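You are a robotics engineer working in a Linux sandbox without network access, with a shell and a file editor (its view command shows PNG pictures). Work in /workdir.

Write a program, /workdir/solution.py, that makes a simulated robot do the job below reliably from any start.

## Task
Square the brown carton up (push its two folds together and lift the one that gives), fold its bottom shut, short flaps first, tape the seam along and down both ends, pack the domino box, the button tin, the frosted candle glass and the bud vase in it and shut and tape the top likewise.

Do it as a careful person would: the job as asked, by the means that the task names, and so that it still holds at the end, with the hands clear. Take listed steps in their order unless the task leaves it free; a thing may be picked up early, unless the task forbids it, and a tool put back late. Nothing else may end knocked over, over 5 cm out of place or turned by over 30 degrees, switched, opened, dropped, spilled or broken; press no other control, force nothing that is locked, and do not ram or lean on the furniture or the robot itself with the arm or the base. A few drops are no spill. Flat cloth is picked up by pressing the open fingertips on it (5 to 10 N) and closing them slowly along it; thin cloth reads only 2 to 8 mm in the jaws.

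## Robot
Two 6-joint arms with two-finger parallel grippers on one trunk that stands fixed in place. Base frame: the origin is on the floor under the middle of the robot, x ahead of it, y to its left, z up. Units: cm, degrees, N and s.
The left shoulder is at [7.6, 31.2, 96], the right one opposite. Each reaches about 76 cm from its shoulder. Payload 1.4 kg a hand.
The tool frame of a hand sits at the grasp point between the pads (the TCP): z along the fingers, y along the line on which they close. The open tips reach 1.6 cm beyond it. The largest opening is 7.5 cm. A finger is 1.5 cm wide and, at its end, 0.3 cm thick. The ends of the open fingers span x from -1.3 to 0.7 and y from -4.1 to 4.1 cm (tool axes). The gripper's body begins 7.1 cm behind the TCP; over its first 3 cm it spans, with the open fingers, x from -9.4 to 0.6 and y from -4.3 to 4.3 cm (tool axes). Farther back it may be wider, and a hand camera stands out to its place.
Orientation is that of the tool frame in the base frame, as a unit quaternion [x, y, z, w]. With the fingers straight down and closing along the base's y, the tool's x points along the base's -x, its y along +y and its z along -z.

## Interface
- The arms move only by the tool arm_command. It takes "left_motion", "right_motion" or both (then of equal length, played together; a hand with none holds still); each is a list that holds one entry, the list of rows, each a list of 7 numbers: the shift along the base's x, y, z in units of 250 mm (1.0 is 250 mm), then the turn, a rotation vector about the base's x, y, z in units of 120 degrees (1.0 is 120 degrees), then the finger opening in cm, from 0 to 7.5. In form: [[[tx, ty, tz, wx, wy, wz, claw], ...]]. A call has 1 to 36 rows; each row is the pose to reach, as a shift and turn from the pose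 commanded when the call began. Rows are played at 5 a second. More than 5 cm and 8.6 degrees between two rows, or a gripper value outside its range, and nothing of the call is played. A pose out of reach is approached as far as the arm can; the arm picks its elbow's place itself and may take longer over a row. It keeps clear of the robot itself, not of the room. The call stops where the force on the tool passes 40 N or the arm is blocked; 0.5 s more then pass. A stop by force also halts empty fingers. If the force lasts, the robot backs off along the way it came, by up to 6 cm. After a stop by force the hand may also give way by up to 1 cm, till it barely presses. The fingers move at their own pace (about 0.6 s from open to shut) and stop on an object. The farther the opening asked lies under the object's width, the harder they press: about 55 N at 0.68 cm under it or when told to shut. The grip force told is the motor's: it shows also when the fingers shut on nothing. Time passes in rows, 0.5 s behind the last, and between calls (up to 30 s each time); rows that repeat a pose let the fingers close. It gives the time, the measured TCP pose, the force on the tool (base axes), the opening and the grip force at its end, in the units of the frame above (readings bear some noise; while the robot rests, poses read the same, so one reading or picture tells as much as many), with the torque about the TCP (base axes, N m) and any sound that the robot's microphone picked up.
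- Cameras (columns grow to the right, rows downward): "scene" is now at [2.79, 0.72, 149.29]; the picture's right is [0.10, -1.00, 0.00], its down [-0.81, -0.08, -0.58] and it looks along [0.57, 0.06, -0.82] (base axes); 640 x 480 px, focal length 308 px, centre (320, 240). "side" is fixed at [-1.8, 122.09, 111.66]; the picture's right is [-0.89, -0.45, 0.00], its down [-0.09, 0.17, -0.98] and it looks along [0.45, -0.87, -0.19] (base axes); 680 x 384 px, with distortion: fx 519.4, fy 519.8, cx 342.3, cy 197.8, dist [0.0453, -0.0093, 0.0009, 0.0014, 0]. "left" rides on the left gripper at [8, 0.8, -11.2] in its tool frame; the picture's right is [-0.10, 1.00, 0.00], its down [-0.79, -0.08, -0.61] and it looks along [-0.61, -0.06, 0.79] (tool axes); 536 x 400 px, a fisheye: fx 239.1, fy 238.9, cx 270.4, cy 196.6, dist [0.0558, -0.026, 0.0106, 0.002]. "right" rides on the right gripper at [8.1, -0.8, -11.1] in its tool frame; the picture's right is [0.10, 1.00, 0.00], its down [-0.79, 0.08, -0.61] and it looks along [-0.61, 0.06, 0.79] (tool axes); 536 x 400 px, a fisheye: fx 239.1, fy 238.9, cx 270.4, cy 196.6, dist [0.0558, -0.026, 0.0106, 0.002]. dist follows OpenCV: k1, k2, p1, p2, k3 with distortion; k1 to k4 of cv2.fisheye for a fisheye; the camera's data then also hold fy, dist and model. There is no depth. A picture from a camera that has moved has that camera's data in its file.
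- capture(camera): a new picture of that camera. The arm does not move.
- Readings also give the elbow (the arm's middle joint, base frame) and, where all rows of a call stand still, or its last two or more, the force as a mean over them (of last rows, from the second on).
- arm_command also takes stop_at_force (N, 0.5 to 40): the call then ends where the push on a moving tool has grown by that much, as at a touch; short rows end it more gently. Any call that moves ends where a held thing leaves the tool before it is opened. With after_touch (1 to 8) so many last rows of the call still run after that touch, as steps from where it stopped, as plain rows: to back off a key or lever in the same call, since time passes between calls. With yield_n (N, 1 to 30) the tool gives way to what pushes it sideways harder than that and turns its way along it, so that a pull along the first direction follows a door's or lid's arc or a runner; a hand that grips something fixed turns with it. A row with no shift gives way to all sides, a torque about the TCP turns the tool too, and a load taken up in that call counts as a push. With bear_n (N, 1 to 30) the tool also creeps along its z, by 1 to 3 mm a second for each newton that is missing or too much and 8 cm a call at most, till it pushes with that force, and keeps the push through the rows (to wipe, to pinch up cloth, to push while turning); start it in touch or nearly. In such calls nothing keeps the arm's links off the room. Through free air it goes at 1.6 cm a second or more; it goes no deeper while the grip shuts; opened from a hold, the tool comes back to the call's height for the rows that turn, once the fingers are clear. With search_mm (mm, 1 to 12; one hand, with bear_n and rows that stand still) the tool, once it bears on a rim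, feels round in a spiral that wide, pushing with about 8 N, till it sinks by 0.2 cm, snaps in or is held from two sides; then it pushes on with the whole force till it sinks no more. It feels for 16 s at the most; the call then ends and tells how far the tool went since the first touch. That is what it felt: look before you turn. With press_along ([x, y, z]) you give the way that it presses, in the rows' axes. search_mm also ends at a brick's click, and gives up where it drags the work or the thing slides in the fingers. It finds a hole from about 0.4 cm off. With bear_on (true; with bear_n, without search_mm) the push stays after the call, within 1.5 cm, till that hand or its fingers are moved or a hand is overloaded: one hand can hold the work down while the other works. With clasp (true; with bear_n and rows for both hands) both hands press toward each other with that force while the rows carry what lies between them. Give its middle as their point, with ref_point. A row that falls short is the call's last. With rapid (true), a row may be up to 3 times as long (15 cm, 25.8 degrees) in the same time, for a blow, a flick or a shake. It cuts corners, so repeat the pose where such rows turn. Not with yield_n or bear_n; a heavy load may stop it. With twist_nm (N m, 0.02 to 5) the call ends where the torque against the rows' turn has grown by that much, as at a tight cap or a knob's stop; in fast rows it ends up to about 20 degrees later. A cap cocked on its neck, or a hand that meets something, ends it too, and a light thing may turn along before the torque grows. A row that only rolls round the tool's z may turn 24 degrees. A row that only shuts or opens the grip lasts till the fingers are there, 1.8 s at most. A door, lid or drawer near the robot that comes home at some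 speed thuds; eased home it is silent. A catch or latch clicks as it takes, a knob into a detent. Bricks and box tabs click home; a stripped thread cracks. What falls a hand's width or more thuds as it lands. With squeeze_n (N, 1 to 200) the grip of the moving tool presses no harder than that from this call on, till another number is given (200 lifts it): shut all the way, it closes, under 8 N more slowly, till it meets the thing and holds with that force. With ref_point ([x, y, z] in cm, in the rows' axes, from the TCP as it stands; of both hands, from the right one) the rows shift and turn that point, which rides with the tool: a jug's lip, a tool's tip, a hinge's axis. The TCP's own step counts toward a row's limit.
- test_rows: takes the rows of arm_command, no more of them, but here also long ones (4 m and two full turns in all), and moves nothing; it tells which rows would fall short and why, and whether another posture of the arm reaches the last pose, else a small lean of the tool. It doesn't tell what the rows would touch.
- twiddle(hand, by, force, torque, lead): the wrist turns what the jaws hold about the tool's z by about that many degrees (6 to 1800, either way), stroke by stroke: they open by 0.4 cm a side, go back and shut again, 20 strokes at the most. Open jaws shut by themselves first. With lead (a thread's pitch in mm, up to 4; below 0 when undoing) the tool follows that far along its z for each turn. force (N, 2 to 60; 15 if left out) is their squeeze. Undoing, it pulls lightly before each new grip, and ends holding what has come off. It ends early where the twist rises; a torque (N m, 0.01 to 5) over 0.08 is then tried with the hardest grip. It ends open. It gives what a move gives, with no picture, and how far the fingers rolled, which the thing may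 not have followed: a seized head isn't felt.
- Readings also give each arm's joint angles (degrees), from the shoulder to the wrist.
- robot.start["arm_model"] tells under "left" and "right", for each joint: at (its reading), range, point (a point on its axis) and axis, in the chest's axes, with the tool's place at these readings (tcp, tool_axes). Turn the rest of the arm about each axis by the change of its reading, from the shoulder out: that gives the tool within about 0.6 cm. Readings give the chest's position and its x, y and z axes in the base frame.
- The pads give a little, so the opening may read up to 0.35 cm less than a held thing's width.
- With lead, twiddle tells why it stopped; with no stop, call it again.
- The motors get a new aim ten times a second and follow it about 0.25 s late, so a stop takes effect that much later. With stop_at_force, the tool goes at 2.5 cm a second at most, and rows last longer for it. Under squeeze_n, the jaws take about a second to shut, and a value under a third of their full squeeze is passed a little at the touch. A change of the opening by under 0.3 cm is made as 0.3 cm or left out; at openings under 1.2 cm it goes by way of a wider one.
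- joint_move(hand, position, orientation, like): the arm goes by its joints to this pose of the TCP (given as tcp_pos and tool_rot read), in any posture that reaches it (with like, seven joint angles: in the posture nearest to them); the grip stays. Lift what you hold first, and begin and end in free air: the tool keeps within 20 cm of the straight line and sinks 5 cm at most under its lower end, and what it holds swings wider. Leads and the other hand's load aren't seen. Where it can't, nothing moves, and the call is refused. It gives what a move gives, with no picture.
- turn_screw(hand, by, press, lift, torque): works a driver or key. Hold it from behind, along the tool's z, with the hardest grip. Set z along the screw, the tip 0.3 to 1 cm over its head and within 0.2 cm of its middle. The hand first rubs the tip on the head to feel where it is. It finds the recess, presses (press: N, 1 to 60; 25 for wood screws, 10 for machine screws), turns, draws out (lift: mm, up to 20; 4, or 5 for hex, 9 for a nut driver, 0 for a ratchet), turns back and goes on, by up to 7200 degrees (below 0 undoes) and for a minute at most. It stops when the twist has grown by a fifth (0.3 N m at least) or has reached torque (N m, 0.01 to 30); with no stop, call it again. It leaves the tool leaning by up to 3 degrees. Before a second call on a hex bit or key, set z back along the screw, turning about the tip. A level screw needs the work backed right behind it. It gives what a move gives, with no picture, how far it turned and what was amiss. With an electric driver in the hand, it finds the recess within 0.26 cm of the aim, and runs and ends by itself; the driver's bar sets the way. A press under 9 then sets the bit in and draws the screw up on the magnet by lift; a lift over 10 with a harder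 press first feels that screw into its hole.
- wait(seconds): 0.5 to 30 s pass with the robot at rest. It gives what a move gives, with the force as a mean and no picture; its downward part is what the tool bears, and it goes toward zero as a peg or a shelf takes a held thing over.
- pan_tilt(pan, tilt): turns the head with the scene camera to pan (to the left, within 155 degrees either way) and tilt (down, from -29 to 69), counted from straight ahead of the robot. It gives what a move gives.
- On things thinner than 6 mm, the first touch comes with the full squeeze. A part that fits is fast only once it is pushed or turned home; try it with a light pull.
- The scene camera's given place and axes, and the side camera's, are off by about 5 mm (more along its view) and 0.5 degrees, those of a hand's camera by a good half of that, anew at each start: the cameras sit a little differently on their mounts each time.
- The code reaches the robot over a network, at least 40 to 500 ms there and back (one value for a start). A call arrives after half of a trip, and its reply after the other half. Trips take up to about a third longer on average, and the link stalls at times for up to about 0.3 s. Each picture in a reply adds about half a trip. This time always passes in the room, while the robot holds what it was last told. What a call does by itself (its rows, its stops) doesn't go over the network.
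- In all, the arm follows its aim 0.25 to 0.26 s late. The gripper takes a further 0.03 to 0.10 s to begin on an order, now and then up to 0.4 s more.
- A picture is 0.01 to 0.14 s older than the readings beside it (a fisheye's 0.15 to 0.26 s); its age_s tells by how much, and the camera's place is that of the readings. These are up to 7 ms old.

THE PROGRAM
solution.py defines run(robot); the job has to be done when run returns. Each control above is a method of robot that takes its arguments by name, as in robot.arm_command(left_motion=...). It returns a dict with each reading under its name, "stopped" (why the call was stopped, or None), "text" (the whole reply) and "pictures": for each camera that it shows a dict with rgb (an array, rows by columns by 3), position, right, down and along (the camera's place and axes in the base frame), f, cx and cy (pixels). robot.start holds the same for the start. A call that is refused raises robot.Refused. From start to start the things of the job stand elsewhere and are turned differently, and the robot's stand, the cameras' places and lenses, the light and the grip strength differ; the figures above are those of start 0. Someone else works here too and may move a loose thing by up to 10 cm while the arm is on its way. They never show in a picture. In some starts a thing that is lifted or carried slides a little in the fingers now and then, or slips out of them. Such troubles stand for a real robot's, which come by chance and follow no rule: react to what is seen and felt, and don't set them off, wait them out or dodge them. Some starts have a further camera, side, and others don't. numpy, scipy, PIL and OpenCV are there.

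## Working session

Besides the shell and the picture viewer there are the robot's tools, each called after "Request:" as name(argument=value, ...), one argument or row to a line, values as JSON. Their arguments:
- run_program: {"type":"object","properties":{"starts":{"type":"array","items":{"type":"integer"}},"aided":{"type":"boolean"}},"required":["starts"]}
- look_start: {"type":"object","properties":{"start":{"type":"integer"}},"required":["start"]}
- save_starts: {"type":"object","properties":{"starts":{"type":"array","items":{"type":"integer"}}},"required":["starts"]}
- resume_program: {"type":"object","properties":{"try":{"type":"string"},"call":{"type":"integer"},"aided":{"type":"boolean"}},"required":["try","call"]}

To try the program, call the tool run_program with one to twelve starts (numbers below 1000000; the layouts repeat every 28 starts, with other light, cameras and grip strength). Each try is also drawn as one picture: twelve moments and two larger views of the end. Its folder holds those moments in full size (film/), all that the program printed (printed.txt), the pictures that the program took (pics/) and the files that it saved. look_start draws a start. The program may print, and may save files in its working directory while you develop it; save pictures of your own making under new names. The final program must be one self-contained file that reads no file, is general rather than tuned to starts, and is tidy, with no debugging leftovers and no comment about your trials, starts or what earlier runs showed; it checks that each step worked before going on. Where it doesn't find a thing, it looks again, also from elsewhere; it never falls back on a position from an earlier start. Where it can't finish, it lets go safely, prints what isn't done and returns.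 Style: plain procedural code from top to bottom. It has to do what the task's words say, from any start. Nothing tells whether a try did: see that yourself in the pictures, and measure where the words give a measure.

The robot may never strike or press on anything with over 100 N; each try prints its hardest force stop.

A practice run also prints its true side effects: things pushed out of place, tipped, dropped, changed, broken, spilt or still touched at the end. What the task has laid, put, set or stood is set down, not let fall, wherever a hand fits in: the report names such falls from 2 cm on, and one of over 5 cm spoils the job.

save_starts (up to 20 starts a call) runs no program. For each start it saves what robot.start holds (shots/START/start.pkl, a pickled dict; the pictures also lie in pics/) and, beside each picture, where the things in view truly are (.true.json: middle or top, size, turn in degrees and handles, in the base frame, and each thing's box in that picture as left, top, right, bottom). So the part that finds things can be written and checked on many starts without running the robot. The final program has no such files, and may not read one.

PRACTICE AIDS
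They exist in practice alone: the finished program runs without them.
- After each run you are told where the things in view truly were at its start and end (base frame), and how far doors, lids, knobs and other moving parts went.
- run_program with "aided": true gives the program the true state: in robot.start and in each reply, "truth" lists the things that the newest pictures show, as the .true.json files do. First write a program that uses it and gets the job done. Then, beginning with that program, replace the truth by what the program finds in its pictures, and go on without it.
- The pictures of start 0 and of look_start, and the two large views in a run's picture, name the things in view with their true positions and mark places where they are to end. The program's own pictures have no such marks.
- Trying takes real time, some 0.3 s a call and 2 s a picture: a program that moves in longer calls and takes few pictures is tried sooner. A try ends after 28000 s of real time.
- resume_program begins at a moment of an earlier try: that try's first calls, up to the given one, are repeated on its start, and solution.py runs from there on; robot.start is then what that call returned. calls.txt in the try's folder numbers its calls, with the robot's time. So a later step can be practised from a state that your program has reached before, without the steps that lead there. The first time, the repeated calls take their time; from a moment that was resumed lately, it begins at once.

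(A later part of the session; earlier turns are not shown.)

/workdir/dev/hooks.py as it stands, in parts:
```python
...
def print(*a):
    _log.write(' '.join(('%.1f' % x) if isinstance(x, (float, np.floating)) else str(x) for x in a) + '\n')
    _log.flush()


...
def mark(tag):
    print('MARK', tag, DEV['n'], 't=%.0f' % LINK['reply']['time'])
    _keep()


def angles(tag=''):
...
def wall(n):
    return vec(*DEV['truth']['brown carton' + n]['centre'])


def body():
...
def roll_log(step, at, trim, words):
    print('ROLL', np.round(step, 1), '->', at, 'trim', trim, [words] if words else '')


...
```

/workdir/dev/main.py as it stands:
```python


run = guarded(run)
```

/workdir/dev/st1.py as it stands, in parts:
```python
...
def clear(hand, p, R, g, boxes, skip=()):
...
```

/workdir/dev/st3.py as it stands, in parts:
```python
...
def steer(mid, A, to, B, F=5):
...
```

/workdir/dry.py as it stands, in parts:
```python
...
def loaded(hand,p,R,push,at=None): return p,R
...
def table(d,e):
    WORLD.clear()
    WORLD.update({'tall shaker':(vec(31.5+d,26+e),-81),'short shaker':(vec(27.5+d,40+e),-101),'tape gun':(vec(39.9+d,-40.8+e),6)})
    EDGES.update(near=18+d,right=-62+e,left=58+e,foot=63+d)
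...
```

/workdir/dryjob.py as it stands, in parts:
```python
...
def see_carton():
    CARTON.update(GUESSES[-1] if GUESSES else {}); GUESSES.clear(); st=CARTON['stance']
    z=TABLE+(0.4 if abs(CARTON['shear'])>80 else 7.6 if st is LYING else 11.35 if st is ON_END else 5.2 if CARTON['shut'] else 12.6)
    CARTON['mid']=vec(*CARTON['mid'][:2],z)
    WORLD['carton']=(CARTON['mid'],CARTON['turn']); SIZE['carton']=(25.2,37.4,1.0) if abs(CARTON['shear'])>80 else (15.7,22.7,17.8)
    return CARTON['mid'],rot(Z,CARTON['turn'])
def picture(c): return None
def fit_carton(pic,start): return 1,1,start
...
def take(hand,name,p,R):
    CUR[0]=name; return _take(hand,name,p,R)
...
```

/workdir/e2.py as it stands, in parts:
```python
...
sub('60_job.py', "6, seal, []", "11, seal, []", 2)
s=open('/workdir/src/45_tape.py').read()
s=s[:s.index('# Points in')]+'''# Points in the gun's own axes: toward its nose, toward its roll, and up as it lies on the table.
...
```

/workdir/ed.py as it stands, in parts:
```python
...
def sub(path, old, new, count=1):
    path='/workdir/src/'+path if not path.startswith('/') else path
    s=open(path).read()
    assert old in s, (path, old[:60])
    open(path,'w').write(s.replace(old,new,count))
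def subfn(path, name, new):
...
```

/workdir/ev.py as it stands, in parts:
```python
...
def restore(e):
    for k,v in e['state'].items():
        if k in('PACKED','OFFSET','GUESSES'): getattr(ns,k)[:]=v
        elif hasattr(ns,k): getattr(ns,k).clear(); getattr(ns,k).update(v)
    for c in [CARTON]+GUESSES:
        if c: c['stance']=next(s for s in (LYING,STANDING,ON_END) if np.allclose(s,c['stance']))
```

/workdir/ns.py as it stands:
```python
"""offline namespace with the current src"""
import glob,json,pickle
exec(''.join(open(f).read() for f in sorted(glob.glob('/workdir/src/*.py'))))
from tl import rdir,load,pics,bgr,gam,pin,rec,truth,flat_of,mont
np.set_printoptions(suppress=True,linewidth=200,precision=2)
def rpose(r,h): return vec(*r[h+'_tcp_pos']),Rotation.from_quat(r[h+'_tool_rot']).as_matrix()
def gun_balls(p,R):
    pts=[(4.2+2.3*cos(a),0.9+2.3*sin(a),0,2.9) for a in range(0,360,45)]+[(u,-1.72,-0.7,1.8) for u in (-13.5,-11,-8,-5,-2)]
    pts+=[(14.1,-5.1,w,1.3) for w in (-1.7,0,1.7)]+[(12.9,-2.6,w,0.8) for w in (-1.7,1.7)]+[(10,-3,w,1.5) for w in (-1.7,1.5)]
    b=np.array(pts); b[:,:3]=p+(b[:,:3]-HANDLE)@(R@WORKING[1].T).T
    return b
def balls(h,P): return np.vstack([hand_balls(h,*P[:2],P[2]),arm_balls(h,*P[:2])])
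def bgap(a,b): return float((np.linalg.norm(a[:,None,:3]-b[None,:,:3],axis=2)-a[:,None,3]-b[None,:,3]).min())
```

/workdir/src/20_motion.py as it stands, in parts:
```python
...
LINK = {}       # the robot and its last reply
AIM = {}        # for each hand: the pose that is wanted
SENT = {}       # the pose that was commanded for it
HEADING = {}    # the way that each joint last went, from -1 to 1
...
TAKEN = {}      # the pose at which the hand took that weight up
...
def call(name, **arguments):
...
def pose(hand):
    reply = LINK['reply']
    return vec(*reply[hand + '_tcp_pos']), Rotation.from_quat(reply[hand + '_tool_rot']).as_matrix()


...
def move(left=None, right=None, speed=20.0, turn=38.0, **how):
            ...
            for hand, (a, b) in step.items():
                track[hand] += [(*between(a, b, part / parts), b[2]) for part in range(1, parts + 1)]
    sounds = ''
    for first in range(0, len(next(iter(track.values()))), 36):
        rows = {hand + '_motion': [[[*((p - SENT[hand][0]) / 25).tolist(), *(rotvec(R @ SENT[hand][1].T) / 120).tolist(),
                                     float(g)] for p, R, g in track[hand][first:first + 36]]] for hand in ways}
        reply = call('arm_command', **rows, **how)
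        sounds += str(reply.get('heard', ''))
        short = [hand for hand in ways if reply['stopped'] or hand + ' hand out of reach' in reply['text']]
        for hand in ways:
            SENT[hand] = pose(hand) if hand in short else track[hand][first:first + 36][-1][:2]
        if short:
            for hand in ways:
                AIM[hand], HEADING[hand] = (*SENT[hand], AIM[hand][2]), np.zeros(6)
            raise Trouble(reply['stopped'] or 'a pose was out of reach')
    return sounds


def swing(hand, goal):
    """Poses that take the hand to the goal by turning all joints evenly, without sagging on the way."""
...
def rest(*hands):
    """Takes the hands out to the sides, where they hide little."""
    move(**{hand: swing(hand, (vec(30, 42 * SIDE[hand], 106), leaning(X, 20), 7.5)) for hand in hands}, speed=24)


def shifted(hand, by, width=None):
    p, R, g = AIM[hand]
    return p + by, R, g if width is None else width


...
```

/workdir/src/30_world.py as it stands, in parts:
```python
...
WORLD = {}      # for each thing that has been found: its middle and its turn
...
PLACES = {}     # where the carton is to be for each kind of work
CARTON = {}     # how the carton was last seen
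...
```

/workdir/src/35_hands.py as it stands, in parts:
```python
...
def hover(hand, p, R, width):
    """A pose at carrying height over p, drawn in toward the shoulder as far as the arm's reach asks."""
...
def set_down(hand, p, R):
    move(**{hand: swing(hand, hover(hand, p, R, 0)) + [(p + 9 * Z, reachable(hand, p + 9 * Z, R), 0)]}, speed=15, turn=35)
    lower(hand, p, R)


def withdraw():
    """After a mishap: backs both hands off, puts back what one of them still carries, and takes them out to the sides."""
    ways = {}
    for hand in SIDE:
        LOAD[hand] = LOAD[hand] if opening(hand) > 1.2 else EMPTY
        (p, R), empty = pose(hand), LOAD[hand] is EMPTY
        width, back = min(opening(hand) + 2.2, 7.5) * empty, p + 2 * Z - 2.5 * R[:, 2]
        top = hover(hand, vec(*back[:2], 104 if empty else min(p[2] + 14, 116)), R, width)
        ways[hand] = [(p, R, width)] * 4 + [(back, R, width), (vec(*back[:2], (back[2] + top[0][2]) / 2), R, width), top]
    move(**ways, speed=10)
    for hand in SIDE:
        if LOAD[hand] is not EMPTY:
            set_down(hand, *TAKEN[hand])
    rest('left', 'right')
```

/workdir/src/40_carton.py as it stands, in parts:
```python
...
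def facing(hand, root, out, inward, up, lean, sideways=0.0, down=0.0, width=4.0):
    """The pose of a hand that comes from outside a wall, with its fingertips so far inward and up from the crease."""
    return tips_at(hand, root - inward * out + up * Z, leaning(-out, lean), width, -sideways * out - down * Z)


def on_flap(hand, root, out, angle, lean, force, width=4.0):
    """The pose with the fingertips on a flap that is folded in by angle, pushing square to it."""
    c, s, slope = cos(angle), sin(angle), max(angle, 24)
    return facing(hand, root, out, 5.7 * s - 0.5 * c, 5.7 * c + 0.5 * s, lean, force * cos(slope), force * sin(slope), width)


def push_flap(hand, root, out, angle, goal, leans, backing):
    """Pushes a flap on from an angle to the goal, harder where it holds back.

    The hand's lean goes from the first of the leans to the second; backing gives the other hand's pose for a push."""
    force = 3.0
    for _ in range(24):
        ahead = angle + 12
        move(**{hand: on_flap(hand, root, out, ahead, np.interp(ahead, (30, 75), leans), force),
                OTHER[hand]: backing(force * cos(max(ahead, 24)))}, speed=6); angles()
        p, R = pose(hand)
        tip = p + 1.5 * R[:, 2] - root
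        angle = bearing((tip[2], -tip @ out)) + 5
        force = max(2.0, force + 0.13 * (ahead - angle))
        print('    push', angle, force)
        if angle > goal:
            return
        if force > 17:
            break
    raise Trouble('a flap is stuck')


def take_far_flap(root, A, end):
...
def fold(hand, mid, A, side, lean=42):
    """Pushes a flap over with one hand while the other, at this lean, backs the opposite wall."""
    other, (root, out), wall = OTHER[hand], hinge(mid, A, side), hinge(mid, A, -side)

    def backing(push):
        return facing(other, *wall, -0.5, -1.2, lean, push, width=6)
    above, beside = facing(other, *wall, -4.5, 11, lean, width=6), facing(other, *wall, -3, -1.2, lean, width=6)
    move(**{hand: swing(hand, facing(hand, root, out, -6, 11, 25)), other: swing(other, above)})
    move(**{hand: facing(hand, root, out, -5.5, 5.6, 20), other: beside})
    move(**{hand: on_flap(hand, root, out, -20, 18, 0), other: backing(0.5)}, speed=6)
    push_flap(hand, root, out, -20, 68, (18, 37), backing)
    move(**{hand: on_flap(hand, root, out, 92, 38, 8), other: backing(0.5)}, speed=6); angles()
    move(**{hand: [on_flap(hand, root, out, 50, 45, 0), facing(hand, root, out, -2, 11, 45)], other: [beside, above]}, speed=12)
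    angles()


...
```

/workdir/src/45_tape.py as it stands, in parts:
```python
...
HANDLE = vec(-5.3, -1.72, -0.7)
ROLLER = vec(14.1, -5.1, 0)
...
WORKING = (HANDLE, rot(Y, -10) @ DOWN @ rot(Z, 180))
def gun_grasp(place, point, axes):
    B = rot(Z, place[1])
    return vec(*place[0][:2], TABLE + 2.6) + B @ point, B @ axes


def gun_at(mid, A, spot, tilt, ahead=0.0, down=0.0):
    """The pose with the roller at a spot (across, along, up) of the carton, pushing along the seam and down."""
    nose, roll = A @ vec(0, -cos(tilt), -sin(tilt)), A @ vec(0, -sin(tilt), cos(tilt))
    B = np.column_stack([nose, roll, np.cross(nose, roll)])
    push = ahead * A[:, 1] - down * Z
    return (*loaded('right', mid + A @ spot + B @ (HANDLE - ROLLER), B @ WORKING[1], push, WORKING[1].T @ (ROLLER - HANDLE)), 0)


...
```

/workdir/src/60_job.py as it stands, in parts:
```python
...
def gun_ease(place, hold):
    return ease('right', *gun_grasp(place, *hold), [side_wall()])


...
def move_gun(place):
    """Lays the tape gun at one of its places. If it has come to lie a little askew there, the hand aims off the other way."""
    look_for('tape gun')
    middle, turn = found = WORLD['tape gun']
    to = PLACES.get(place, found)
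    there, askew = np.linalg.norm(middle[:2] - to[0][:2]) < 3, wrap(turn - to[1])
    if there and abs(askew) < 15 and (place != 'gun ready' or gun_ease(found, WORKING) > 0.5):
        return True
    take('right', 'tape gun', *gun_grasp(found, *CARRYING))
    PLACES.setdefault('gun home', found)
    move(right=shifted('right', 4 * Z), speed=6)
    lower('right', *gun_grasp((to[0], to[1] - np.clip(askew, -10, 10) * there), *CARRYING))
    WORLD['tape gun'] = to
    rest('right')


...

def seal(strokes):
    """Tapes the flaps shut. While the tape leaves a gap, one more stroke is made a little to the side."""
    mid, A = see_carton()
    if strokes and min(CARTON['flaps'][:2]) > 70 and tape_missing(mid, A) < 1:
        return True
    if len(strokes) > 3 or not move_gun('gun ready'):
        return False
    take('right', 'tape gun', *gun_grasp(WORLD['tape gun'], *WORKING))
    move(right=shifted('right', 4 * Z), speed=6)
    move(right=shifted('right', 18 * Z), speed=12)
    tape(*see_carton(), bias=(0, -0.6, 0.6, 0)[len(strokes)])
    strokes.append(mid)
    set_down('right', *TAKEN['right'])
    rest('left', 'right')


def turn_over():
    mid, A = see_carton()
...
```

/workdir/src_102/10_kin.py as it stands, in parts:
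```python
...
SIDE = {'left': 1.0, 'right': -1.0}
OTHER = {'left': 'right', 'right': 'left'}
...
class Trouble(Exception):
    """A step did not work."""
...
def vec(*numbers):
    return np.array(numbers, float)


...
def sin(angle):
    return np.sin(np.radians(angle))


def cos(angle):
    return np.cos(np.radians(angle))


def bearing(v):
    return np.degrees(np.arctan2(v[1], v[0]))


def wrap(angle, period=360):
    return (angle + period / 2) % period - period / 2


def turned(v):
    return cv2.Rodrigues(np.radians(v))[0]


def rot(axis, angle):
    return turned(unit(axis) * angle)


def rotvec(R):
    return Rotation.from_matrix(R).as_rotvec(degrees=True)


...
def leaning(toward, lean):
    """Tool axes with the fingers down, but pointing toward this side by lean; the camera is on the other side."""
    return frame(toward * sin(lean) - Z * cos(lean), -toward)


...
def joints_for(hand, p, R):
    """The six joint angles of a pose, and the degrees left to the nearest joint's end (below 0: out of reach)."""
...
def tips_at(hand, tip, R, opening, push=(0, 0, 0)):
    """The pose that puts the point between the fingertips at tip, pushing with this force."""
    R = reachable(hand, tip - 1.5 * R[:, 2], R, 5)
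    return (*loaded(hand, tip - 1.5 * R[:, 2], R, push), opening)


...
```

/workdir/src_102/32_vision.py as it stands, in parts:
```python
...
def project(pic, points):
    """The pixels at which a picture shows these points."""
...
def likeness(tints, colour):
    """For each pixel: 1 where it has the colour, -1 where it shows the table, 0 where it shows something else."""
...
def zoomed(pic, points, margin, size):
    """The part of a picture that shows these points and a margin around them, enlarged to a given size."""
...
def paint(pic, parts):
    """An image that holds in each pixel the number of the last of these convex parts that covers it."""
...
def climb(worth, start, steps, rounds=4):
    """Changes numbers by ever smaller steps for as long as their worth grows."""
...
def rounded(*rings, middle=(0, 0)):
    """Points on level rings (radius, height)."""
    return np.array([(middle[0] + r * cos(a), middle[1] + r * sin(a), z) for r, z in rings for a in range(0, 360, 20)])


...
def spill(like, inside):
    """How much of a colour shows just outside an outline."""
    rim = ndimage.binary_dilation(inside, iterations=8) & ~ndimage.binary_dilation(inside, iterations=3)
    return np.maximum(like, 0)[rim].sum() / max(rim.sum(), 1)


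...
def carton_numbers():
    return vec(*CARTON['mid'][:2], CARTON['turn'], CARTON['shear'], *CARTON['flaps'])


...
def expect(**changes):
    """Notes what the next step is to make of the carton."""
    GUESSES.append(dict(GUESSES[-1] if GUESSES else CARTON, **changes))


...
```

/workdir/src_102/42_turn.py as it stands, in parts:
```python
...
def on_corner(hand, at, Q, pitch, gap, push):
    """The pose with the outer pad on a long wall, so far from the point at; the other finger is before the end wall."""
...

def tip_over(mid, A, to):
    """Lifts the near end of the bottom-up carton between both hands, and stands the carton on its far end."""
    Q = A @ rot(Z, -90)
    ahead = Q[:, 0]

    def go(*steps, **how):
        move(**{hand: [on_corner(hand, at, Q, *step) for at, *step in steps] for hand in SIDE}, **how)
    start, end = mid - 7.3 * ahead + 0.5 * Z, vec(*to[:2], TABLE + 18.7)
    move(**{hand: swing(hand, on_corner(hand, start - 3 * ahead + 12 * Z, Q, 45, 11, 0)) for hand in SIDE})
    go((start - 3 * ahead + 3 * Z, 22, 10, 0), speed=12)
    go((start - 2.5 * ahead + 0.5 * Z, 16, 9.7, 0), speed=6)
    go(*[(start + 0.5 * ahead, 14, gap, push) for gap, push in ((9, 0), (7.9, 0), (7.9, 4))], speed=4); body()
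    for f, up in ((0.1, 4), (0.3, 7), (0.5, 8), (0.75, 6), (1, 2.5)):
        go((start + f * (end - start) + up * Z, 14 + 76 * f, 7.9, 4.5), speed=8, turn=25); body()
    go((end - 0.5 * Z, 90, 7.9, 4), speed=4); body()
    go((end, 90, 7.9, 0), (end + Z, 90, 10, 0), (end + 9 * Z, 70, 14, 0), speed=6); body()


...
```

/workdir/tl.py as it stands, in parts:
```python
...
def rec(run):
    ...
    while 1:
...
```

```bash
cd /workdir && cat > t.py <<'E'
from ev import *
for e in rec('105_start44'):
    if e['n'] in (299,300,301): print(e['n'], e['r']['right_tcp_pos'], e['r']['right_joint angles'], e['r']['text'].split('\n')[-8:-6] if e['n']==301 else '')
    if e['n']==300: restore(e); mid=vec(*CARTON['mid']); A=rot(Z,CARTON['turn'])
for s,t in (((0,17,13),55),((-8,15,14),55),((-15,14,15),55),((-22,12,16),55),((-22,6,16),55),((-15,8,13),45)):
    p,R,_=gun_at(mid,A,vec(*s),t); print(s,p,*joints_for('right',p,R))
print(gun_grasp(PLACES['gun ready'],*WORKING)[0], joints_for('right',*hover('right',*gun_grasp(PLACES['gun ready'],*WORKING),0)[:2]))
E
./py t.py; sed -n 1,200p dry.py | head -120
```

```text
299 [22.56, 3.96, 103.54] [69.6, -23.4, 0.0, 153.5, -34.9, 92.6, -41.7] 
300 [19.19, 4.79, 106.13] [77.8, -27.3, 0.0, 149.2, -26.7, 99.6, -39.9] 
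301 [20.19, -17.41, 120.36] [-10.6, -53.2, 0.0, 112.4, 59.9, 15.2, -65.8] ['right_gripper_force: 57.3', 'right_joint angles: [-10.6, -53.2, 0.0, 112.4, 59.9, 15.2, -65.8]']
(0, 17, 13) [ 19.75   5.07 117.43] [ 73.71 -27.81 120.02   5.97  92.9  -35.  ] 54.976756617740634
(-8, 15, 14) [ 19.83  -3.17 118.43] [ 63.89 -43.83 123.34  18.73  83.17 -36.4 ] 44.165764346757264
(-15, 14, 15) [ 19.18 -10.21 119.43] [ 45.21 -54.72 121.25  32.52  64.7  -39.31] 33.28096823923098
(-22, 12, 16) [ 19.5  -17.49 120.43] [ -16.31  -39.91  101.07   99.42    8.68 -105.78] -11.421237838301764
(-22, 6, 16) [ 25.33 -18.88 120.43] [-14.88 -32.   100.65  83.64   9.25 -97.39] 4.3600232606713405
(-15, 8, 13) [ 22.13 -10.92 115.71] [ 34.01 -58.13 133.52  23.25  54.86 -50.43] 29.865971986757444
[ 34.5 -48.5  75.9] (array([-44.82,   8.43,  91.03,  77.9 ,  80.35, 105.4 ]), np.float64(10.103951094779234))
"""kinematic dry run: perfect robot, records gaps"""
import glob,sys,inspect
from tl import truth,flat_of
exec(''.join(open(f).read() for f in sorted(glob.glob('/workdir/src/*.py'))))
np.set_printoptions(suppress=True,linewidth=200,precision=1)
_print=print
def nop(*a,**k): pass
angles=body=tell=mark=roll_log=snap=settle=print=nop
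def true_aside(*a): return 0
TRACK=[]
def loaded(hand,p,R,push,at=None): return p,R
def pose(hand): return AIM[hand][:2]
def opening(hand): return max(AIM[hand][2],0.3)
def move(left=None,right=None,speed=20.,turn=38.,**how):
    tag=[f.function for f in inspect.stack(0)[1:5]]
    line=[f.lineno for f in inspect.stack(0)[1:3]]
    ways={h:w if isinstance(w,list) else [w] for h,w in (('left',left),('right',right)) if w}
    for k in range(max(map(len,ways.values()))):
        start=dict(AIM); goal={h:w[min(k,len(w)-1)] for h,w in ways.items()}
        n=int(max(rows_apart(start[h],goal[h],2.5,8) for h in ways)+.999) or 1
        for f in np.arange(1,n+1)/n:
            dev=0
            for h in ways:
                p,R=between(start[h],goal[h],f); Q=reachable(h,p,R); AIM[h]=(p,Q,goal[h][2])
                dev=max(dev,np.linalg.norm(rotvec(Q@R.T)))
            TRACK.append((tag,dict(AIM),dev,dict(WORLD),LOAD['right'][0]>5,line))
    return 'rip'
def gun_balls(p,R):
    pts=[(4.2+2.3*cos(a),0.9+2.3*sin(a),0,2.9) for a in range(0,360,45)]+[(u,-1.72,-0.7,1.8) for u in (-13.5,-11,-8,-5,-2)]
    pts+=[(14.1,-5.1,w,1.3) for w in (-1.7,0,1.7)]+[(12.9,-2.6,w,0.8) for w in (-1.7,1.7)]+[(10,-3,w,1.5) for w in (-1.7,1.5)]
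    b=np.array(pts); b[:,:3]=p+(b[:,:3]-HANDLE)@(R@WORKING[1].T).T
    return b
def gun_lying(place):
    return gun_balls(*gun_grasp(place,*WORKING))
def allballs(h,P): return np.vstack([hand_balls(h,*P[:2],P[2]),arm_balls(h,*P[:2])])
def bgap(a,b): return float((np.linalg.norm(a[:,None,:3]-b[None,:,:3],axis=2)-a[:,None,3]-b[None,:,3]).min())
def reset():
    TRACK.clear()
    for h in SIDE: AIM[h]=(vec(31,34*SIDE[h],105),leaning(X,20),7.5); LOAD[h]=EMPTY
def table(d,e):
    WORLD.clear()
    WORLD.update({'tall shaker':(vec(31.5+d,26+e),-81),'short shaker':(vec(27.5+d,40+e),-101),'tape gun':(vec(39.9+d,-40.8+e),6)})
    EDGES.update(near=18+d,right=-62+e,left=58+e,foot=63+d)
def rate(gun=False,lim=5,where=False):
    o={}
    def put(k,v,line):
        if k not in o or v<o[k][0]: o[k]=(v,line)
    for tag,A,dev,W,held,line in TRACK:
        B={h:allballs(h,A[h]) for h in SIDE}
        if held and gun: B['right']=np.vstack([B['right'],gun_balls(*A['right'][:2])])
        b=np.vstack(list(B.values()))
        put('-dev',-dev,line); put('room',min(room(h,*A[h][:2]) for h in SIDE)+1.9,line)
        put('shaker',min(gap_to_block(b,*block_of(n)) for n in WORLD if 'shaker' in n),line)
        k=(b[:,2]<101)&(abs(b[:,1])<30)
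        if k.any(): put('leaf',(((EDGES['foot']-b[k,0])*cos(30)+(b[k,2]-74)*sin(30))-b[k,3]).min(),line)
        if not gun: put('gun',bgap(b,gun_lying(W['tape gun'])),line)
        put('arms',bgap(B['left'],B['right']),line)
        put('trunk',min(gap_to_trunk(hand_balls(h,*A[h])) for h in SIDE),line)
    return ' '.join('%s %.1f%s'%(k,v,'@%d'%l[0] if where else '') for k,(v,l) in o.items() if v<(lim if k!='-dev' else -1))
```

```bash
cd /workdir && cp -r src src_105 && cat > t.py <<'E'
from ed import *
sub('src/20_motion.py', '''        short = [hand for hand in ways if reply['stopped'] or hand + ' hand out of reach' in reply['text']]
        for hand in ways:
            SENT[hand] = pose(hand) if hand in short else track[hand][first:first + 36][-1][:2]
        if short:
            for hand in ways:
                AIM[hand], HEADING[hand] = (*SENT[hand], AIM[hand][2]), np.zeros(6)
            raise Trouble(reply['stopped'] or 'a pose was out of reach')
    return sounds
''', '''        if reply['stopped'] or 'out of reach' in reply['text']:
            halt(ways, reply['stopped'])
            raise Trouble(reply['stopped'] or 'a pose was out of reach')
        SENT.update({hand: track[hand][first:first + 36][-1][:2] for hand in ways})
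    return sounds
''')
sub('src/20_motion.py', '''def move(left=None''', '''def halt(hands, stopped):
    """After a call that ended early: makes the poses at which the hands stand their commanded ones, as a stop does."""
    for hand in hands:
        SENT[hand], AIM[hand], HEADING[hand] = pose(hand), (*pose(hand), AIM[hand][2]), np.zeros(6)
    for hand in () if stopped else hands:
        call('joint_move', hand=hand, position=SENT[hand][0].tolist(), like=LINK['reply'][hand + '_joint angles'],
             orientation=Rotation.from_matrix(SENT[hand][1]).as_quat().tolist())


def move(left=None''')
sub('src/35_hands.py', "ways[hand] = [(p, R, width)] * 4 + [", "ways[hand] = [(p, R, AIM[hand][2])] + [(p, R, width)] * 4 + [")
subfn('src/40_carton.py', 'push_flap', '''def push_flap(hand, root, out, angle, goal, leans, backing):
    """Pushes a flap on from an angle to the goal: harder where it holds back, farther out where the fingertips slip.

    The hand's lean goes from the first of the leans to the second; backing gives the other hand's pose for a push."""
    force, slip = 3.0, 0.0
    for _ in range(24):
        ahead = angle + 12
        aim = root + slip * (Z * cos(angle) - out * sin(angle))
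        move(**{hand: on_flap(hand, aim, out, ahead, np.interp(ahead, (42, 80), leans), force),
                OTHER[hand]: backing(force * cos(max(ahead, 24)))}, speed=6); angles()
        p, R = pose(hand)
        tip = p + 1.5 * R[:, 2] - root
        angle, lever = bearing((tip[2], -tip @ out)) + 5, np.hypot(tip[2], tip @ out)
        force, slip = max(2.0, force + 0.13 * (ahead - angle)), np.clip(slip + 0.5 * (5.4 - lever), 0, 2)
        print('    push', angle, force, lever, slip)
        if force > 15 or lever < 2.5:
            break
        if angle > goal:
            return
    raise Trouble('a flap is stuck')
''')
sub('src/40_carton.py', '''    move(**{hand: swing(hand, facing(hand, root, out, -6, 11, 25)), other: swing(other, above)})
    move(**{hand: facing(hand, root, out, -5.5, 5.6, 20), other: beside})
    move(**{hand: on_flap(hand, root, out, -20, 18, 0), other: backing(0.5)}, speed=6)
    push_flap(hand, root, out, -20, 68, (18, 37), backing)
''', '''    move(**{hand: swing(hand, facing(hand, root, out, -6, 11, 25)), other: swing(other, above)})
    move(**{hand: facing(hand, root, out, -5.5, 5.6, 16), other: beside})
    move(**{hand: on_flap(hand, root, out, -20, 11, 0), other: backing(0.5)}, speed=6)
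    push_flap(hand, root, out, -20, 68, (10, 37), backing)
''')
sub('src/40_carton.py', '''    """Pushes a flap over with one hand while the other, at this lean, backs the opposite wall."""
''', '''    """Pushes a flap over with one hand while the other, at this lean, backs the opposite wall.

    Till the crease has given, the hand is kept upright, so that its sloping side bears on the flap's rim."""
''')
open('src/45_tape.py','w').write(open('src/45_tape.py').read().split('def gun_at')[0] + '''def gun_at(mid, A, spot, tilt, ahead=0.0, down=0.0, roller=ROLLER):
    """The pose with the roller at a spot (across, along, up) of the carton, pushing along the seam and down."""
    nose, roll = A @ vec(0, -cos(tilt), -sin(tilt)), A @ vec(0, -sin(tilt), cos(tilt))
    B = np.column_stack([nose, roll, np.cross(nose, roll)])
    push = ahead * A[:, 1] - down * Z
    return (*loaded('right', mid + A @ spot + B @ (HANDLE - roller), B @ WORKING[1], push, WORKING[1].T @ (roller - HANDLE)), 0)


def on_gun(points):
    """Where the arm's readings put these points of the gun in the hand."""
    p, R = pose('right')
    return p + (points - HANDLE) @ WORKING[1] @ R.T


def roller_astray(pic, A):
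    """How far from where the arm's readings put it a picture shows the band of yellow tape under the roller."""
    band = on_gun(ROLLER + rounded((0.5, -2.4), (0.5, 2.4), middle=(0.7, -0.6)))
    view = zoomed(pic, band, 5, 220)
    yellow = np.clip(-5 * view['tints'][..., 1] - 2, -1, 1)

    def worth(off):
        inside = paint(view, [band + A @ vec(*off, 0)]) > 0
        return yellow[inside].mean() - spill(yellow, inside) - 0.03 * np.abs(off).sum()
    starts = itertools.product((-2, 0, 2), range(-3, 4))
    off, shows = max((climb(worth, start, vec(0.8, 0.8)) for start in starts), key=lambda found: found[1])
    print('roller', off, shows * 10)
    return vec(*off, 0) * (shows > 0.15)


def tape_missing(mid, A):
    """How many cm of the seam and of the near end show no tape."""
    pic = picture('scene')
    line = [(0, along, 5.6) for along in np.arange(-10.5, 10.6, 0.5)] + [(0, 11.4, up) for up in np.arange(2, 4.6, 0.5)]
    pixels = project(pic, mid + (np.array(line)[:, None] + np.arange(-1.0, 1.1, 0.5)[:, None] * X) @ A.T).astype(np.float32)
    tape = cv2.remap(likeness(pic['tints'], 'orange').astype(np.float32), pixels[..., 0], pixels[..., 1], cv2.INTER_LINEAR)
    print('tape', ''.join('%d' % np.clip(5 * (v + 1), 0, 9) for v in tape.mean(1)))
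    return 0.5 * (tape.mean(1) < 0.3).sum()


def tape(mid, A, strokes):
    """Holds the flaps shut and runs the gun up the far end, along the seam and down the near end.

    The stroke is added to strokes once the far end is taped. Before each edge the push is taken off, or the soft
    arm would fling the roller over it."""
    roller = ROLLER.copy()  # where the roller truly is in the gun's axes, as far as that has been seen and felt
    trim = np.zeros(3)      # how much farther the arm has to be sent to get it to a spot
    sounds = []

    def go(along, up, tilt, ahead=0.0, down=0.0, free=(0, 0)):
        spot, droop = vec(0, along, up), 3 * (roller - ROLLER)[1]
        sounds.append(move(right=gun_at(mid, A, spot + trim, tilt + droop, ahead, down, roller), speed=5, turn=20))
        at = A.T @ (on_gun(roller) - mid)
        trim[:] = np.clip(trim + np.clip(spot - at, -2, 2) * vec(0.4, *free), -2.5, 2.5)
        roll_log((along, up, tilt, ahead, down), at, trim, sounds[-1] + ' ' + str(roller - ROLLER))
        if abs(at[0]) > 3 or (down and at[2] < 4):
            raise Trouble('the roller has left the seam')
        return at

    def truly_off(by):
        roller[:] += WORKING[1] @ pose('right')[1].T @ A @ by

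    def pressing(tip, out, down, width):
        return tips_at('left', mid + A @ tip, leaning(-A @ out, 47), width, -down * Z)

    def astride_seam(along, up, down, width):
        return pressing(vec(0, along, up), rot(Z, -24) @ Y, down, width)

    def beside_seam(across, up, down):
        return pressing(vec(across, -2, up), X, down, 6)

    # Shut the flaps, and see where the carton and the roller have got to.
    move(right=swing('right', gun_at(mid, A, vec(0, -15, 14), 80)), left=swing('left', astride_seam(6, 16, 0, 7.5)), speed=12, turn=30)
    move(left=[astride_seam(6, *step) for step in ((9.5, 0, 7.5), (7.5, 10, 7.5), (6, 16, 6), (6, 18, 5.5))], speed=6); angles()
    go(-10.5, 8.5, 80)
    go(-10.5, 8.0, 80)
    pic = picture('scene')
    _, shows, numbers = fit_carton(pic, vec(*carton_numbers()[:4], 90, 90, 90, 90))
    print('held', shows * 10, numbers, numbers[:3] - carton_numbers()[:3])
    if shows < 0.5 or numbers[4:6].min() < 75:
        raise Trouble('the flaps do not lie shut')
    expect(mid=numbers[:2], turn=numbers[2], flaps=[90, 90, 90, 90])
    mid, A = vec(*numbers[:2], mid[2]), rot(Z, numbers[2]); mark('aim')
    truly_off(roller_astray(pic, A) - (0.25, -0.5, 1.0)[len(strokes) % 3] * X)

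    # The far end. Fresh tape is heard to rip off the roll; if it is not, the roller is too far to one side.
    go(-15, 7, 82)
    for dodge in (0, 1.1, -2.2):
        truly_off(dodge * X)
        go(-14.5, 0, 84)
        go(-14.5, -1.2, 84, free=(0, 0.6))
        sounds.clear()
        at, up = go(-12.6, -1.2, 84, 7), -1.2
        while at[2] < 2.2 and up < 7:
            up += 1
            at = go(-12.6, up, 84, 7)
        if strokes or 'rip' in ''.join(sounds):
            break
        go(-13.5, up, 84)
    else:
        raise Trouble('the tape does not stick to the far end')
    strokes.append(mid)
    at = go(-12.6, up, 83, 1.5)
    truly_off(np.clip(-12.3 - at[1], -1.5, 1) * Y)
    while at[2] < 5.8 and up < 12:
        up += 0.8
        at = go(-12.6, up, 83, 1.5)

    # The seam. Halfway, the left hand makes way for the gun.
    for _ in range(4):
        if go(-9.6, 6.9, 80, 0, 0.5, (0.6, 0))[1] > -9.9:
            break
    for along, tilt, down in ((-9.4, 77, 4), (-9.2, 75, 8), (-6, 73, 9), (-3, 72, 9)):
        at = go(along, 6.7, tilt, 0, down, (0.6, 0))
    truly_off(vec(-0.15, 0, 6.5 - at[2])); mark('half')
    move(left=[astride_seam(7, 6, 0, 5.5), astride_seam(8, 8.5, 0, 5.5)], speed=8); angles()
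    move(left=[shifted('left', 12 * A[:, 0], 6), beside_seam(13, 10, 0)])
    move(left=[beside_seam(6, 8, 0), beside_seam(6, 6, 0), beside_seam(6, 6, 22)], speed=6); angles()
    for along, tilt, down in ((3, 55, 9), (7, 46, 9), (10.2, 41, 8)):
        truly_off((6.5 - go(along, 6.7, tilt, 0, down, (0.6, 0))[2]) * Z)

    # The near end, and a tilt that brings the blade to the tape.
    go(11.0, 6.7, 40, 0, 3)
    for along, up in ((14.2, 6.9), (14.2, 3.8), (13.4, 3.4)):
        go(along, up, 38, free=(0.6, 0.6 * (up < 5)))
    for up, push in ((3.3, 3), (3.3, 7), (1.5, 7), (0.2, 7), (0.2, 7), (0.2, 7)):
        if go(12.6, up, 38 if up > 3 else 41, -push, 0, (0, 0.6))[2] < 0.7:
            break
    sounds.clear()
    for tilt in (46, 51, 55):
        if 'snap' not in ''.join(sounds):
            go(12.6, 0.3, tilt, -6)
    move(right=gun_at(mid, A, vec(0, 16, 2), 50, roller=roller), speed=5)
    move(right=[gun_at(mid, A, vec(0, 17, 13), 55), gun_at(mid, A, vec(-15, 9, 14), 48)], speed=12)
    move(left=[beside_seam(6, 6, 0), beside_seam(9, 14, 0)], speed=8); angles()
''')
subfn('src/60_job.py', 'seal', '''def seal(strokes):
    """Tapes the flaps shut. While the tape leaves a gap, one more stroke is made a little to the side."""
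    mid, A = see_carton()
    if strokes and min(CARTON['flaps'][:2]) > 70 and tape_missing(mid, A) < 1:
        return True
    place, turn = PLACES['top' if CARTON['shut'] else 'bottom']
    if np.linalg.norm(mid[:2] - place) > 5.5 or abs(wrap(CARTON['turn'] - turn)) > 14:
        expect(mid=place, turn=turn)
        steer(mid, A, vec(*place, mid[2]), rot(Z, turn))
    elif len(strokes) < 5 and move_gun('gun ready'):
        take('right', 'tape gun', *gun_grasp(WORLD['tape gun'], *WORKING))
        move(right=shifted('right', 4 * Z), speed=6)
        move(right=shifted('right', 18 * Z), speed=12)
        tape(*see_carton(), strokes)
        set_down('right', *TAKEN['right'])
    rest('left', 'right')
''')
sub('src/60_job.py', '''    there, askew = np.linalg.norm(middle[:2] - to[0][:2]) < 3, wrap(turn - to[1])
    if there and abs(askew) < 15 and (place != 'gun ready' or gun_ease(found, WORKING) > 0.5):
''', '''    askew = wrap(turn - to[1])
    there = np.linalg.norm(middle[:2] - to[0][:2]) < 3 and abs(askew) < 15
    if there and (place != 'gun ready' or gun_ease(found, WORKING) > -0.5):
''')
sub('src/42_turn.py', '''def tip_over(''', '''def steer(mid, A, to, B):
    """Takes the carton's near corners between both hands, and slides and turns it over the table."""
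    def go(*steps, **how):
        def at(hand, f, back, up, gap, push):
            Q = turned(f * rotvec(B @ A.T)) @ A @ rot(Z, -90)
            return on_corner(hand, mid + f * (to - mid) + Q @ vec(-6.8 - back, 0, up), Q, 42, gap, push)
        move(**{hand: swing(hand, at(hand, *steps[0])) + [at(hand, *step) for step in steps[1:]] for hand in SIDE}, **how)
    go((0, 3, 14, 11, 0), (0, 3, 3, 10, 0))
    go((0, 0, 1, 9, 0), (0, 0, 1, 7.9, 0), (0, 0, 1, 7.9, 4), speed=5); body()
    go(*[(f, 0, 1, 7.9, 4) for f in (0.25, 0.5, 0.75, 1)], speed=6, turn=20); body()
    go((1, 0, 1, 7.9, 0), (1, 2, 2, 10, 0), (1, 3, 14, 12, 0), speed=8); body()


def tip_over(''')
E
./py t.py && sed -n 1,80p dryjob.py
```

```text
Traceback (most recent call last):
  File "/workdir/t.py", line 2, in <module>
    sub('src/20_motion.py', '''        short = [hand for hand in ways if reply['stopped'] or hand + ' hand out of reach' in reply['text']]
    ~~~^^^^^^^^^^^^^^^^^^^^^^^^^^^^^^^^^^^^^^^^^^^^^^^^^^^^^^^^^^^^^^^^^^^^^^^^^^^^^^^^^^^^^^^^^^^^^^^^^^^^^^^^^^^^^^^^^^^^^^^^^^^^^^^^^^^
  File "/workdir/ed.py", line 4, in sub
    s=open(path).read()
      ~~~~^^^^^^
FileNotFoundError: [Errno 2] No such file or directory: '/workdir/src/src/20_motion.py'
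```

```bash
cd /workdir && sed -i -E "s/^(sub|subfn)\('src\//\1('/" t.py && python - <<'E'
s=open('/workdir/t.py').read()
a=s.index("    def go(*steps, **how):\n        def at(hand, f, back")
b=s.index("\n\ndef tip_over(''')")
s=s[:a]+'''    def at(hand, f, back, up, gap, push):
        Q = turned(f * rotvec(B @ A.T)) @ A @ rot(Z, -90)
        return on_corner(hand, mid + f * (to - mid) + Q @ vec(-6.8 - back, 0, up), Q, 42, gap, push)

    def go(*steps, **how):
        move(**{hand: [at(hand, *step) for step in steps] for hand in SIDE}, **how); body()
    move(**{hand: swing(hand, at(hand, 0, 3, 14, 11, 0)) + [at(hand, 0, 3, 3, 10, 0)] for hand in SIDE})
    go((0, 0, 1, 9, 0), (0, 0, 1, 7.9, 0), (0, 0, 1, 7.9, 4), speed=5)
    go(*[(f, 0, 1, 7.9, 4) for f in (0.25, 0.5, 0.75, 1)], speed=6, turn=20)
    go((1, 0, 1, 7.9, 0), (1, 2, 2, 10, 0), (1, 3, 14, 12, 0), speed=8)
'''+s[b:]
open('/workdir/t.py','w').write(s)
E
./py t.py && sed -n 1,80p dryjob.py
```

```text
exec(open('/workdir/dry.py').read())
import time
OUT=[]; EDG={}
def dev_begin(r): pass
def call(*a,**k): pass
def look(): pass
def look_for(*a): EDGES.update(EDG)
def calibrate(): pass
def seen_aside(*a): return 0*Z
def grip(hand,w,f=30):
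    AIM[hand]=(*AIM[hand][:2],w); return max(w,0.3)
def opening(hand): return AIM[hand][2] or (HANDLING[CUR[0]][0] if CUR[0] else 0.3)
def tape_missing(*a): return 0
def withdraw(): OUT.append('WITHDRAW')
def print(*a):
    if a and isinstance(a[0],str) and a[0].startswith(('Trouble','Not')): OUT.append(' '.join(map(str,a))[:60])
import pickle; LEAF=pickle.load(open('/workdir/leaf.pkl','rb'))
def see_carton():
    CARTON.update(GUESSES[-1] if GUESSES else {}); GUESSES.clear(); st=CARTON['stance']
    z=TABLE+(0.4 if abs(CARTON['shear'])>80 else 7.6 if st is LYING else 11.35 if st is ON_END else 5.2 if CARTON['shut'] else 12.6)
    CARTON['mid']=vec(*CARTON['mid'][:2],z)
    WORLD['carton']=(CARTON['mid'],CARTON['turn']); SIZE['carton']=(25.2,37.4,1.0) if abs(CARTON['shear'])>80 else (15.7,22.7,17.8)
    return CARTON['mid'],rot(Z,CARTON['turn'])
def picture(c): return None
def fit_carton(pic,start): return 1,1,start
def roller_astray(*a): return 0.0
def tips(h): return AIM[h][0]
CUR=[None]
def wrapf(n):
    f=globals()[n]
    def g(*a,**k):
        OUT.append(n[:2]+':'+CUR[0][:4] if n=='set_down' else 'draw:'+a[0][:4] if n=='draw_nearer' else 'drag')
        return f(*a,**k)
    globals()[n]=g
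for n in ('set_down','draw_nearer','drag'): wrapf(n)
_take=take
def take(hand,name,p,R):
    CUR[0]=name; return _take(hand,name,p,R)
_move=move
def move(*a,**k):
    n=len(TRACK); r=_move(*a,**k)
    fs=inspect.stack(0)
    for i in range(n,len(TRACK)):
        t=list(TRACK[i]); t[0]=[f.function for f in fs[1:6]]; t[5]=[fs[1].lineno]; t.append(CUR[0]); TRACK[i]=t
    return r
def audit():
    o={}
    def put(k,v,t):
        k=(k,[f for f in t[0] if f not in('go','squeeze','grip','rise','pinch')][0])
        if v<o.get(k,(99,))[0]: o[k]=(v,t[5][0])
    for t in TRACK[::1]:
        tag,A,dev,W,held,line,cur=t
        B={h:allballs(h,A[h]) for h in SIDE}
        gunwork=any(f in tag for f in('move_gun','seal')) or held
        if held and 'tape' in tag: B['right']=np.vstack([B['right'],gun_balls(*A['right'][:2])])
        b=np.vstack(list(B.values())); low=b[b[:,2]-b[:,3]<96]
        if dev>17 and 'put_in' not in tag or dev>20: put('dev',-dev,t)
        if min(room(h,*A[h][:2]) for h in SIDE)<1: put('room',min(room(h,*A[h][:2]) for h in SIDE),t)
        if len(low):
          for n,(m,yw) in W.items():
            if n==cur and any(f in tag for f in('take','set_down','put_in','rise','lower','let_go')) or 'draw_nearer' in tag and n in('button tin','domino box'): continue
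            if n=='carton' and (not any(f in tag for f in('pack','seal')) or 'put_in' in tag or 'tape' in tag): continue
            if n=='tape gun':
                if not gunwork: put(n,bgap(low,gun_lying((m,yw))),t)
            elif n=='leaflet': put(n,gap_to_block(low,*block_of(n)),t)
            else: put(n,gap_to_block(low,vec(*m[:2],TABLE+SIZE[n][2]/2),rot(Z,yw),vec(*SIZE[n])/2),t)
        if np.linalg.norm(A['left'][0]-A['right'][0])<45: put('arms',bgap(B['left'],B['right'])+1.2,t)
        put('wall',(b[:,1]-b[:,3]).min()-EDGES['right']+3.3,t)
        put('trunk',min(gap_to_trunk(hand_balls(h,*A[h])) for h in SIDE)+1.9,t)
    return ['%s/%s@%d %.1f'%(k[0][:9],k[1],l,v) for k,(v,l) in o.items() if v<1.5]
def setup(s):
    T=truth(s); c,yaw=flat_of(s)
    sh=T.get('tall shaker',{}).get('centre') or list(vec(*T['short shaker']['centre'])+(4,-14,0))
    d,e=round((sh[0]-31.5)/5)*5,round((sh[1]-26)/5)*5
    table(d,e); EDG.update(EDGES); reset(); OUT.clear()
    WORLD['leaflet']=LEAF[s]; PACKED.clear(); PLACES.clear(); TRIED.clear()
    for n in THINGS: WORLD[n]=(vec(*T[n]['centre']),0 if is_round(n) else T[n]['yaw'])
    A=rot(Z,yaw+90)
    CARTON.clear(); CARTON.update(mid=c-7.5*A[:,1],turn=yaw+90,shear=-FLAT,stance=LYING,shut=False,flaps=[0,0,0,0]); see_carton()
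    return d,e
```

```bash
cd /workdir && sed -i 's/^def roller_astray(\*a): return 0.0/def roller_astray(*a): return 0*Z/' dryjob.py && (./py dryjob.py 3 7 15 5 > v/d1.txt 2>&1 & ./py dryjob.py 2 8 16 9 > v/d2.txt 2>&1; wait; cat v/d1.txt v/d2.txt | cut -c1-420)
```

```text
Traceback (most recent call last):
  File "/workdir/dryjob.py", line 1, in <module>
    exec(open('/workdir/dry.py').read())
    ~~~~^^^^^^^^^^^^^^^^^^^^^^^^^^^^^^^^
  File "<string>", line 4, in <module>
  File "<string>", line 1113, in <module>
NameError: name 'ROLLER' is not defined
Traceback (most recent call last):
  File "/workdir/dryjob.py", line 1, in <module>
    exec(open('/workdir/dry.py').read())
    ~~~~^^^^^^^^^^^^^^^^^^^^^^^^^^^^^^^^
  File "<string>", line 4, in <module>
  File "<string>", line 1113, in <module>
NameError: name 'ROLLER' is not defined
```

```bash
cd /workdir && python - <<'E'
head=open('src_105/45_tape.py').read().split('def gun_at')[0]
body=open('src/45_tape.py').read()
open('src/45_tape.py','w').write(head+body)
E
(./py dryjob.py 3 7 15 5 > v/d1.txt 2>&1 & ./py dryjob.py 2 8 16 9 > v/d2.txt 2>&1; wait; cat v/d1.txt v/d2.txt | cut -c1-420)
```

```text
3 (0, 0) ok 5s se:domi se:bud  se:fros drag | arms/fold_first@984 1.3, tall shak/tip_over@1086 1.1, dev/put_in@1432 -21.0
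7 (15, -10) ok 17s se:domi se:fros drag draw:butt se:bud  se:butt | arms/fold_first@984 0.8, carton/take@759 -0.6, carton/shift@738 -0.1
15 (5, 0) ok 6s se:butt se:bud  se:fros drag | tall shak/square_up@851 1.3, arms/fold_first@984 1.3, dev/put_in@1432 -21.0
5 (10, 0) ok 4s se:domi se:bud  drag | arms/fold_first@984 1.3, carton/take@759 0.8, carton/pack@738 1.1, dev/put_in@1432 -21.0
2 (15, 0) ok 4s drag se:domi se:butt se:fros | tall shak/square_up@850 1.3, arms/fold_first@984 1.2, dev/put_in@1432 -21.0
8 (15, -5) ok 16s se:fros drag se:bud  draw:butt se:butt | arms/fold_first@984 1.2, dev/put_in@1432 -21.0
16 (5, 0) ok 6s se:butt se:bud  se:fros drag | tall shak/square_up@851 1.3, arms/fold_first@984 1.3, dev/put_in@1432 -21.0
9 (10, 0) ok 5s se:bud  drag se:domi se:butt | arms/fold_first@984 1.3, dev/put_in@1432 -21.0
```

```bash
cd /workdir && python build.py dev/main.py
```

```text
(no output)
```

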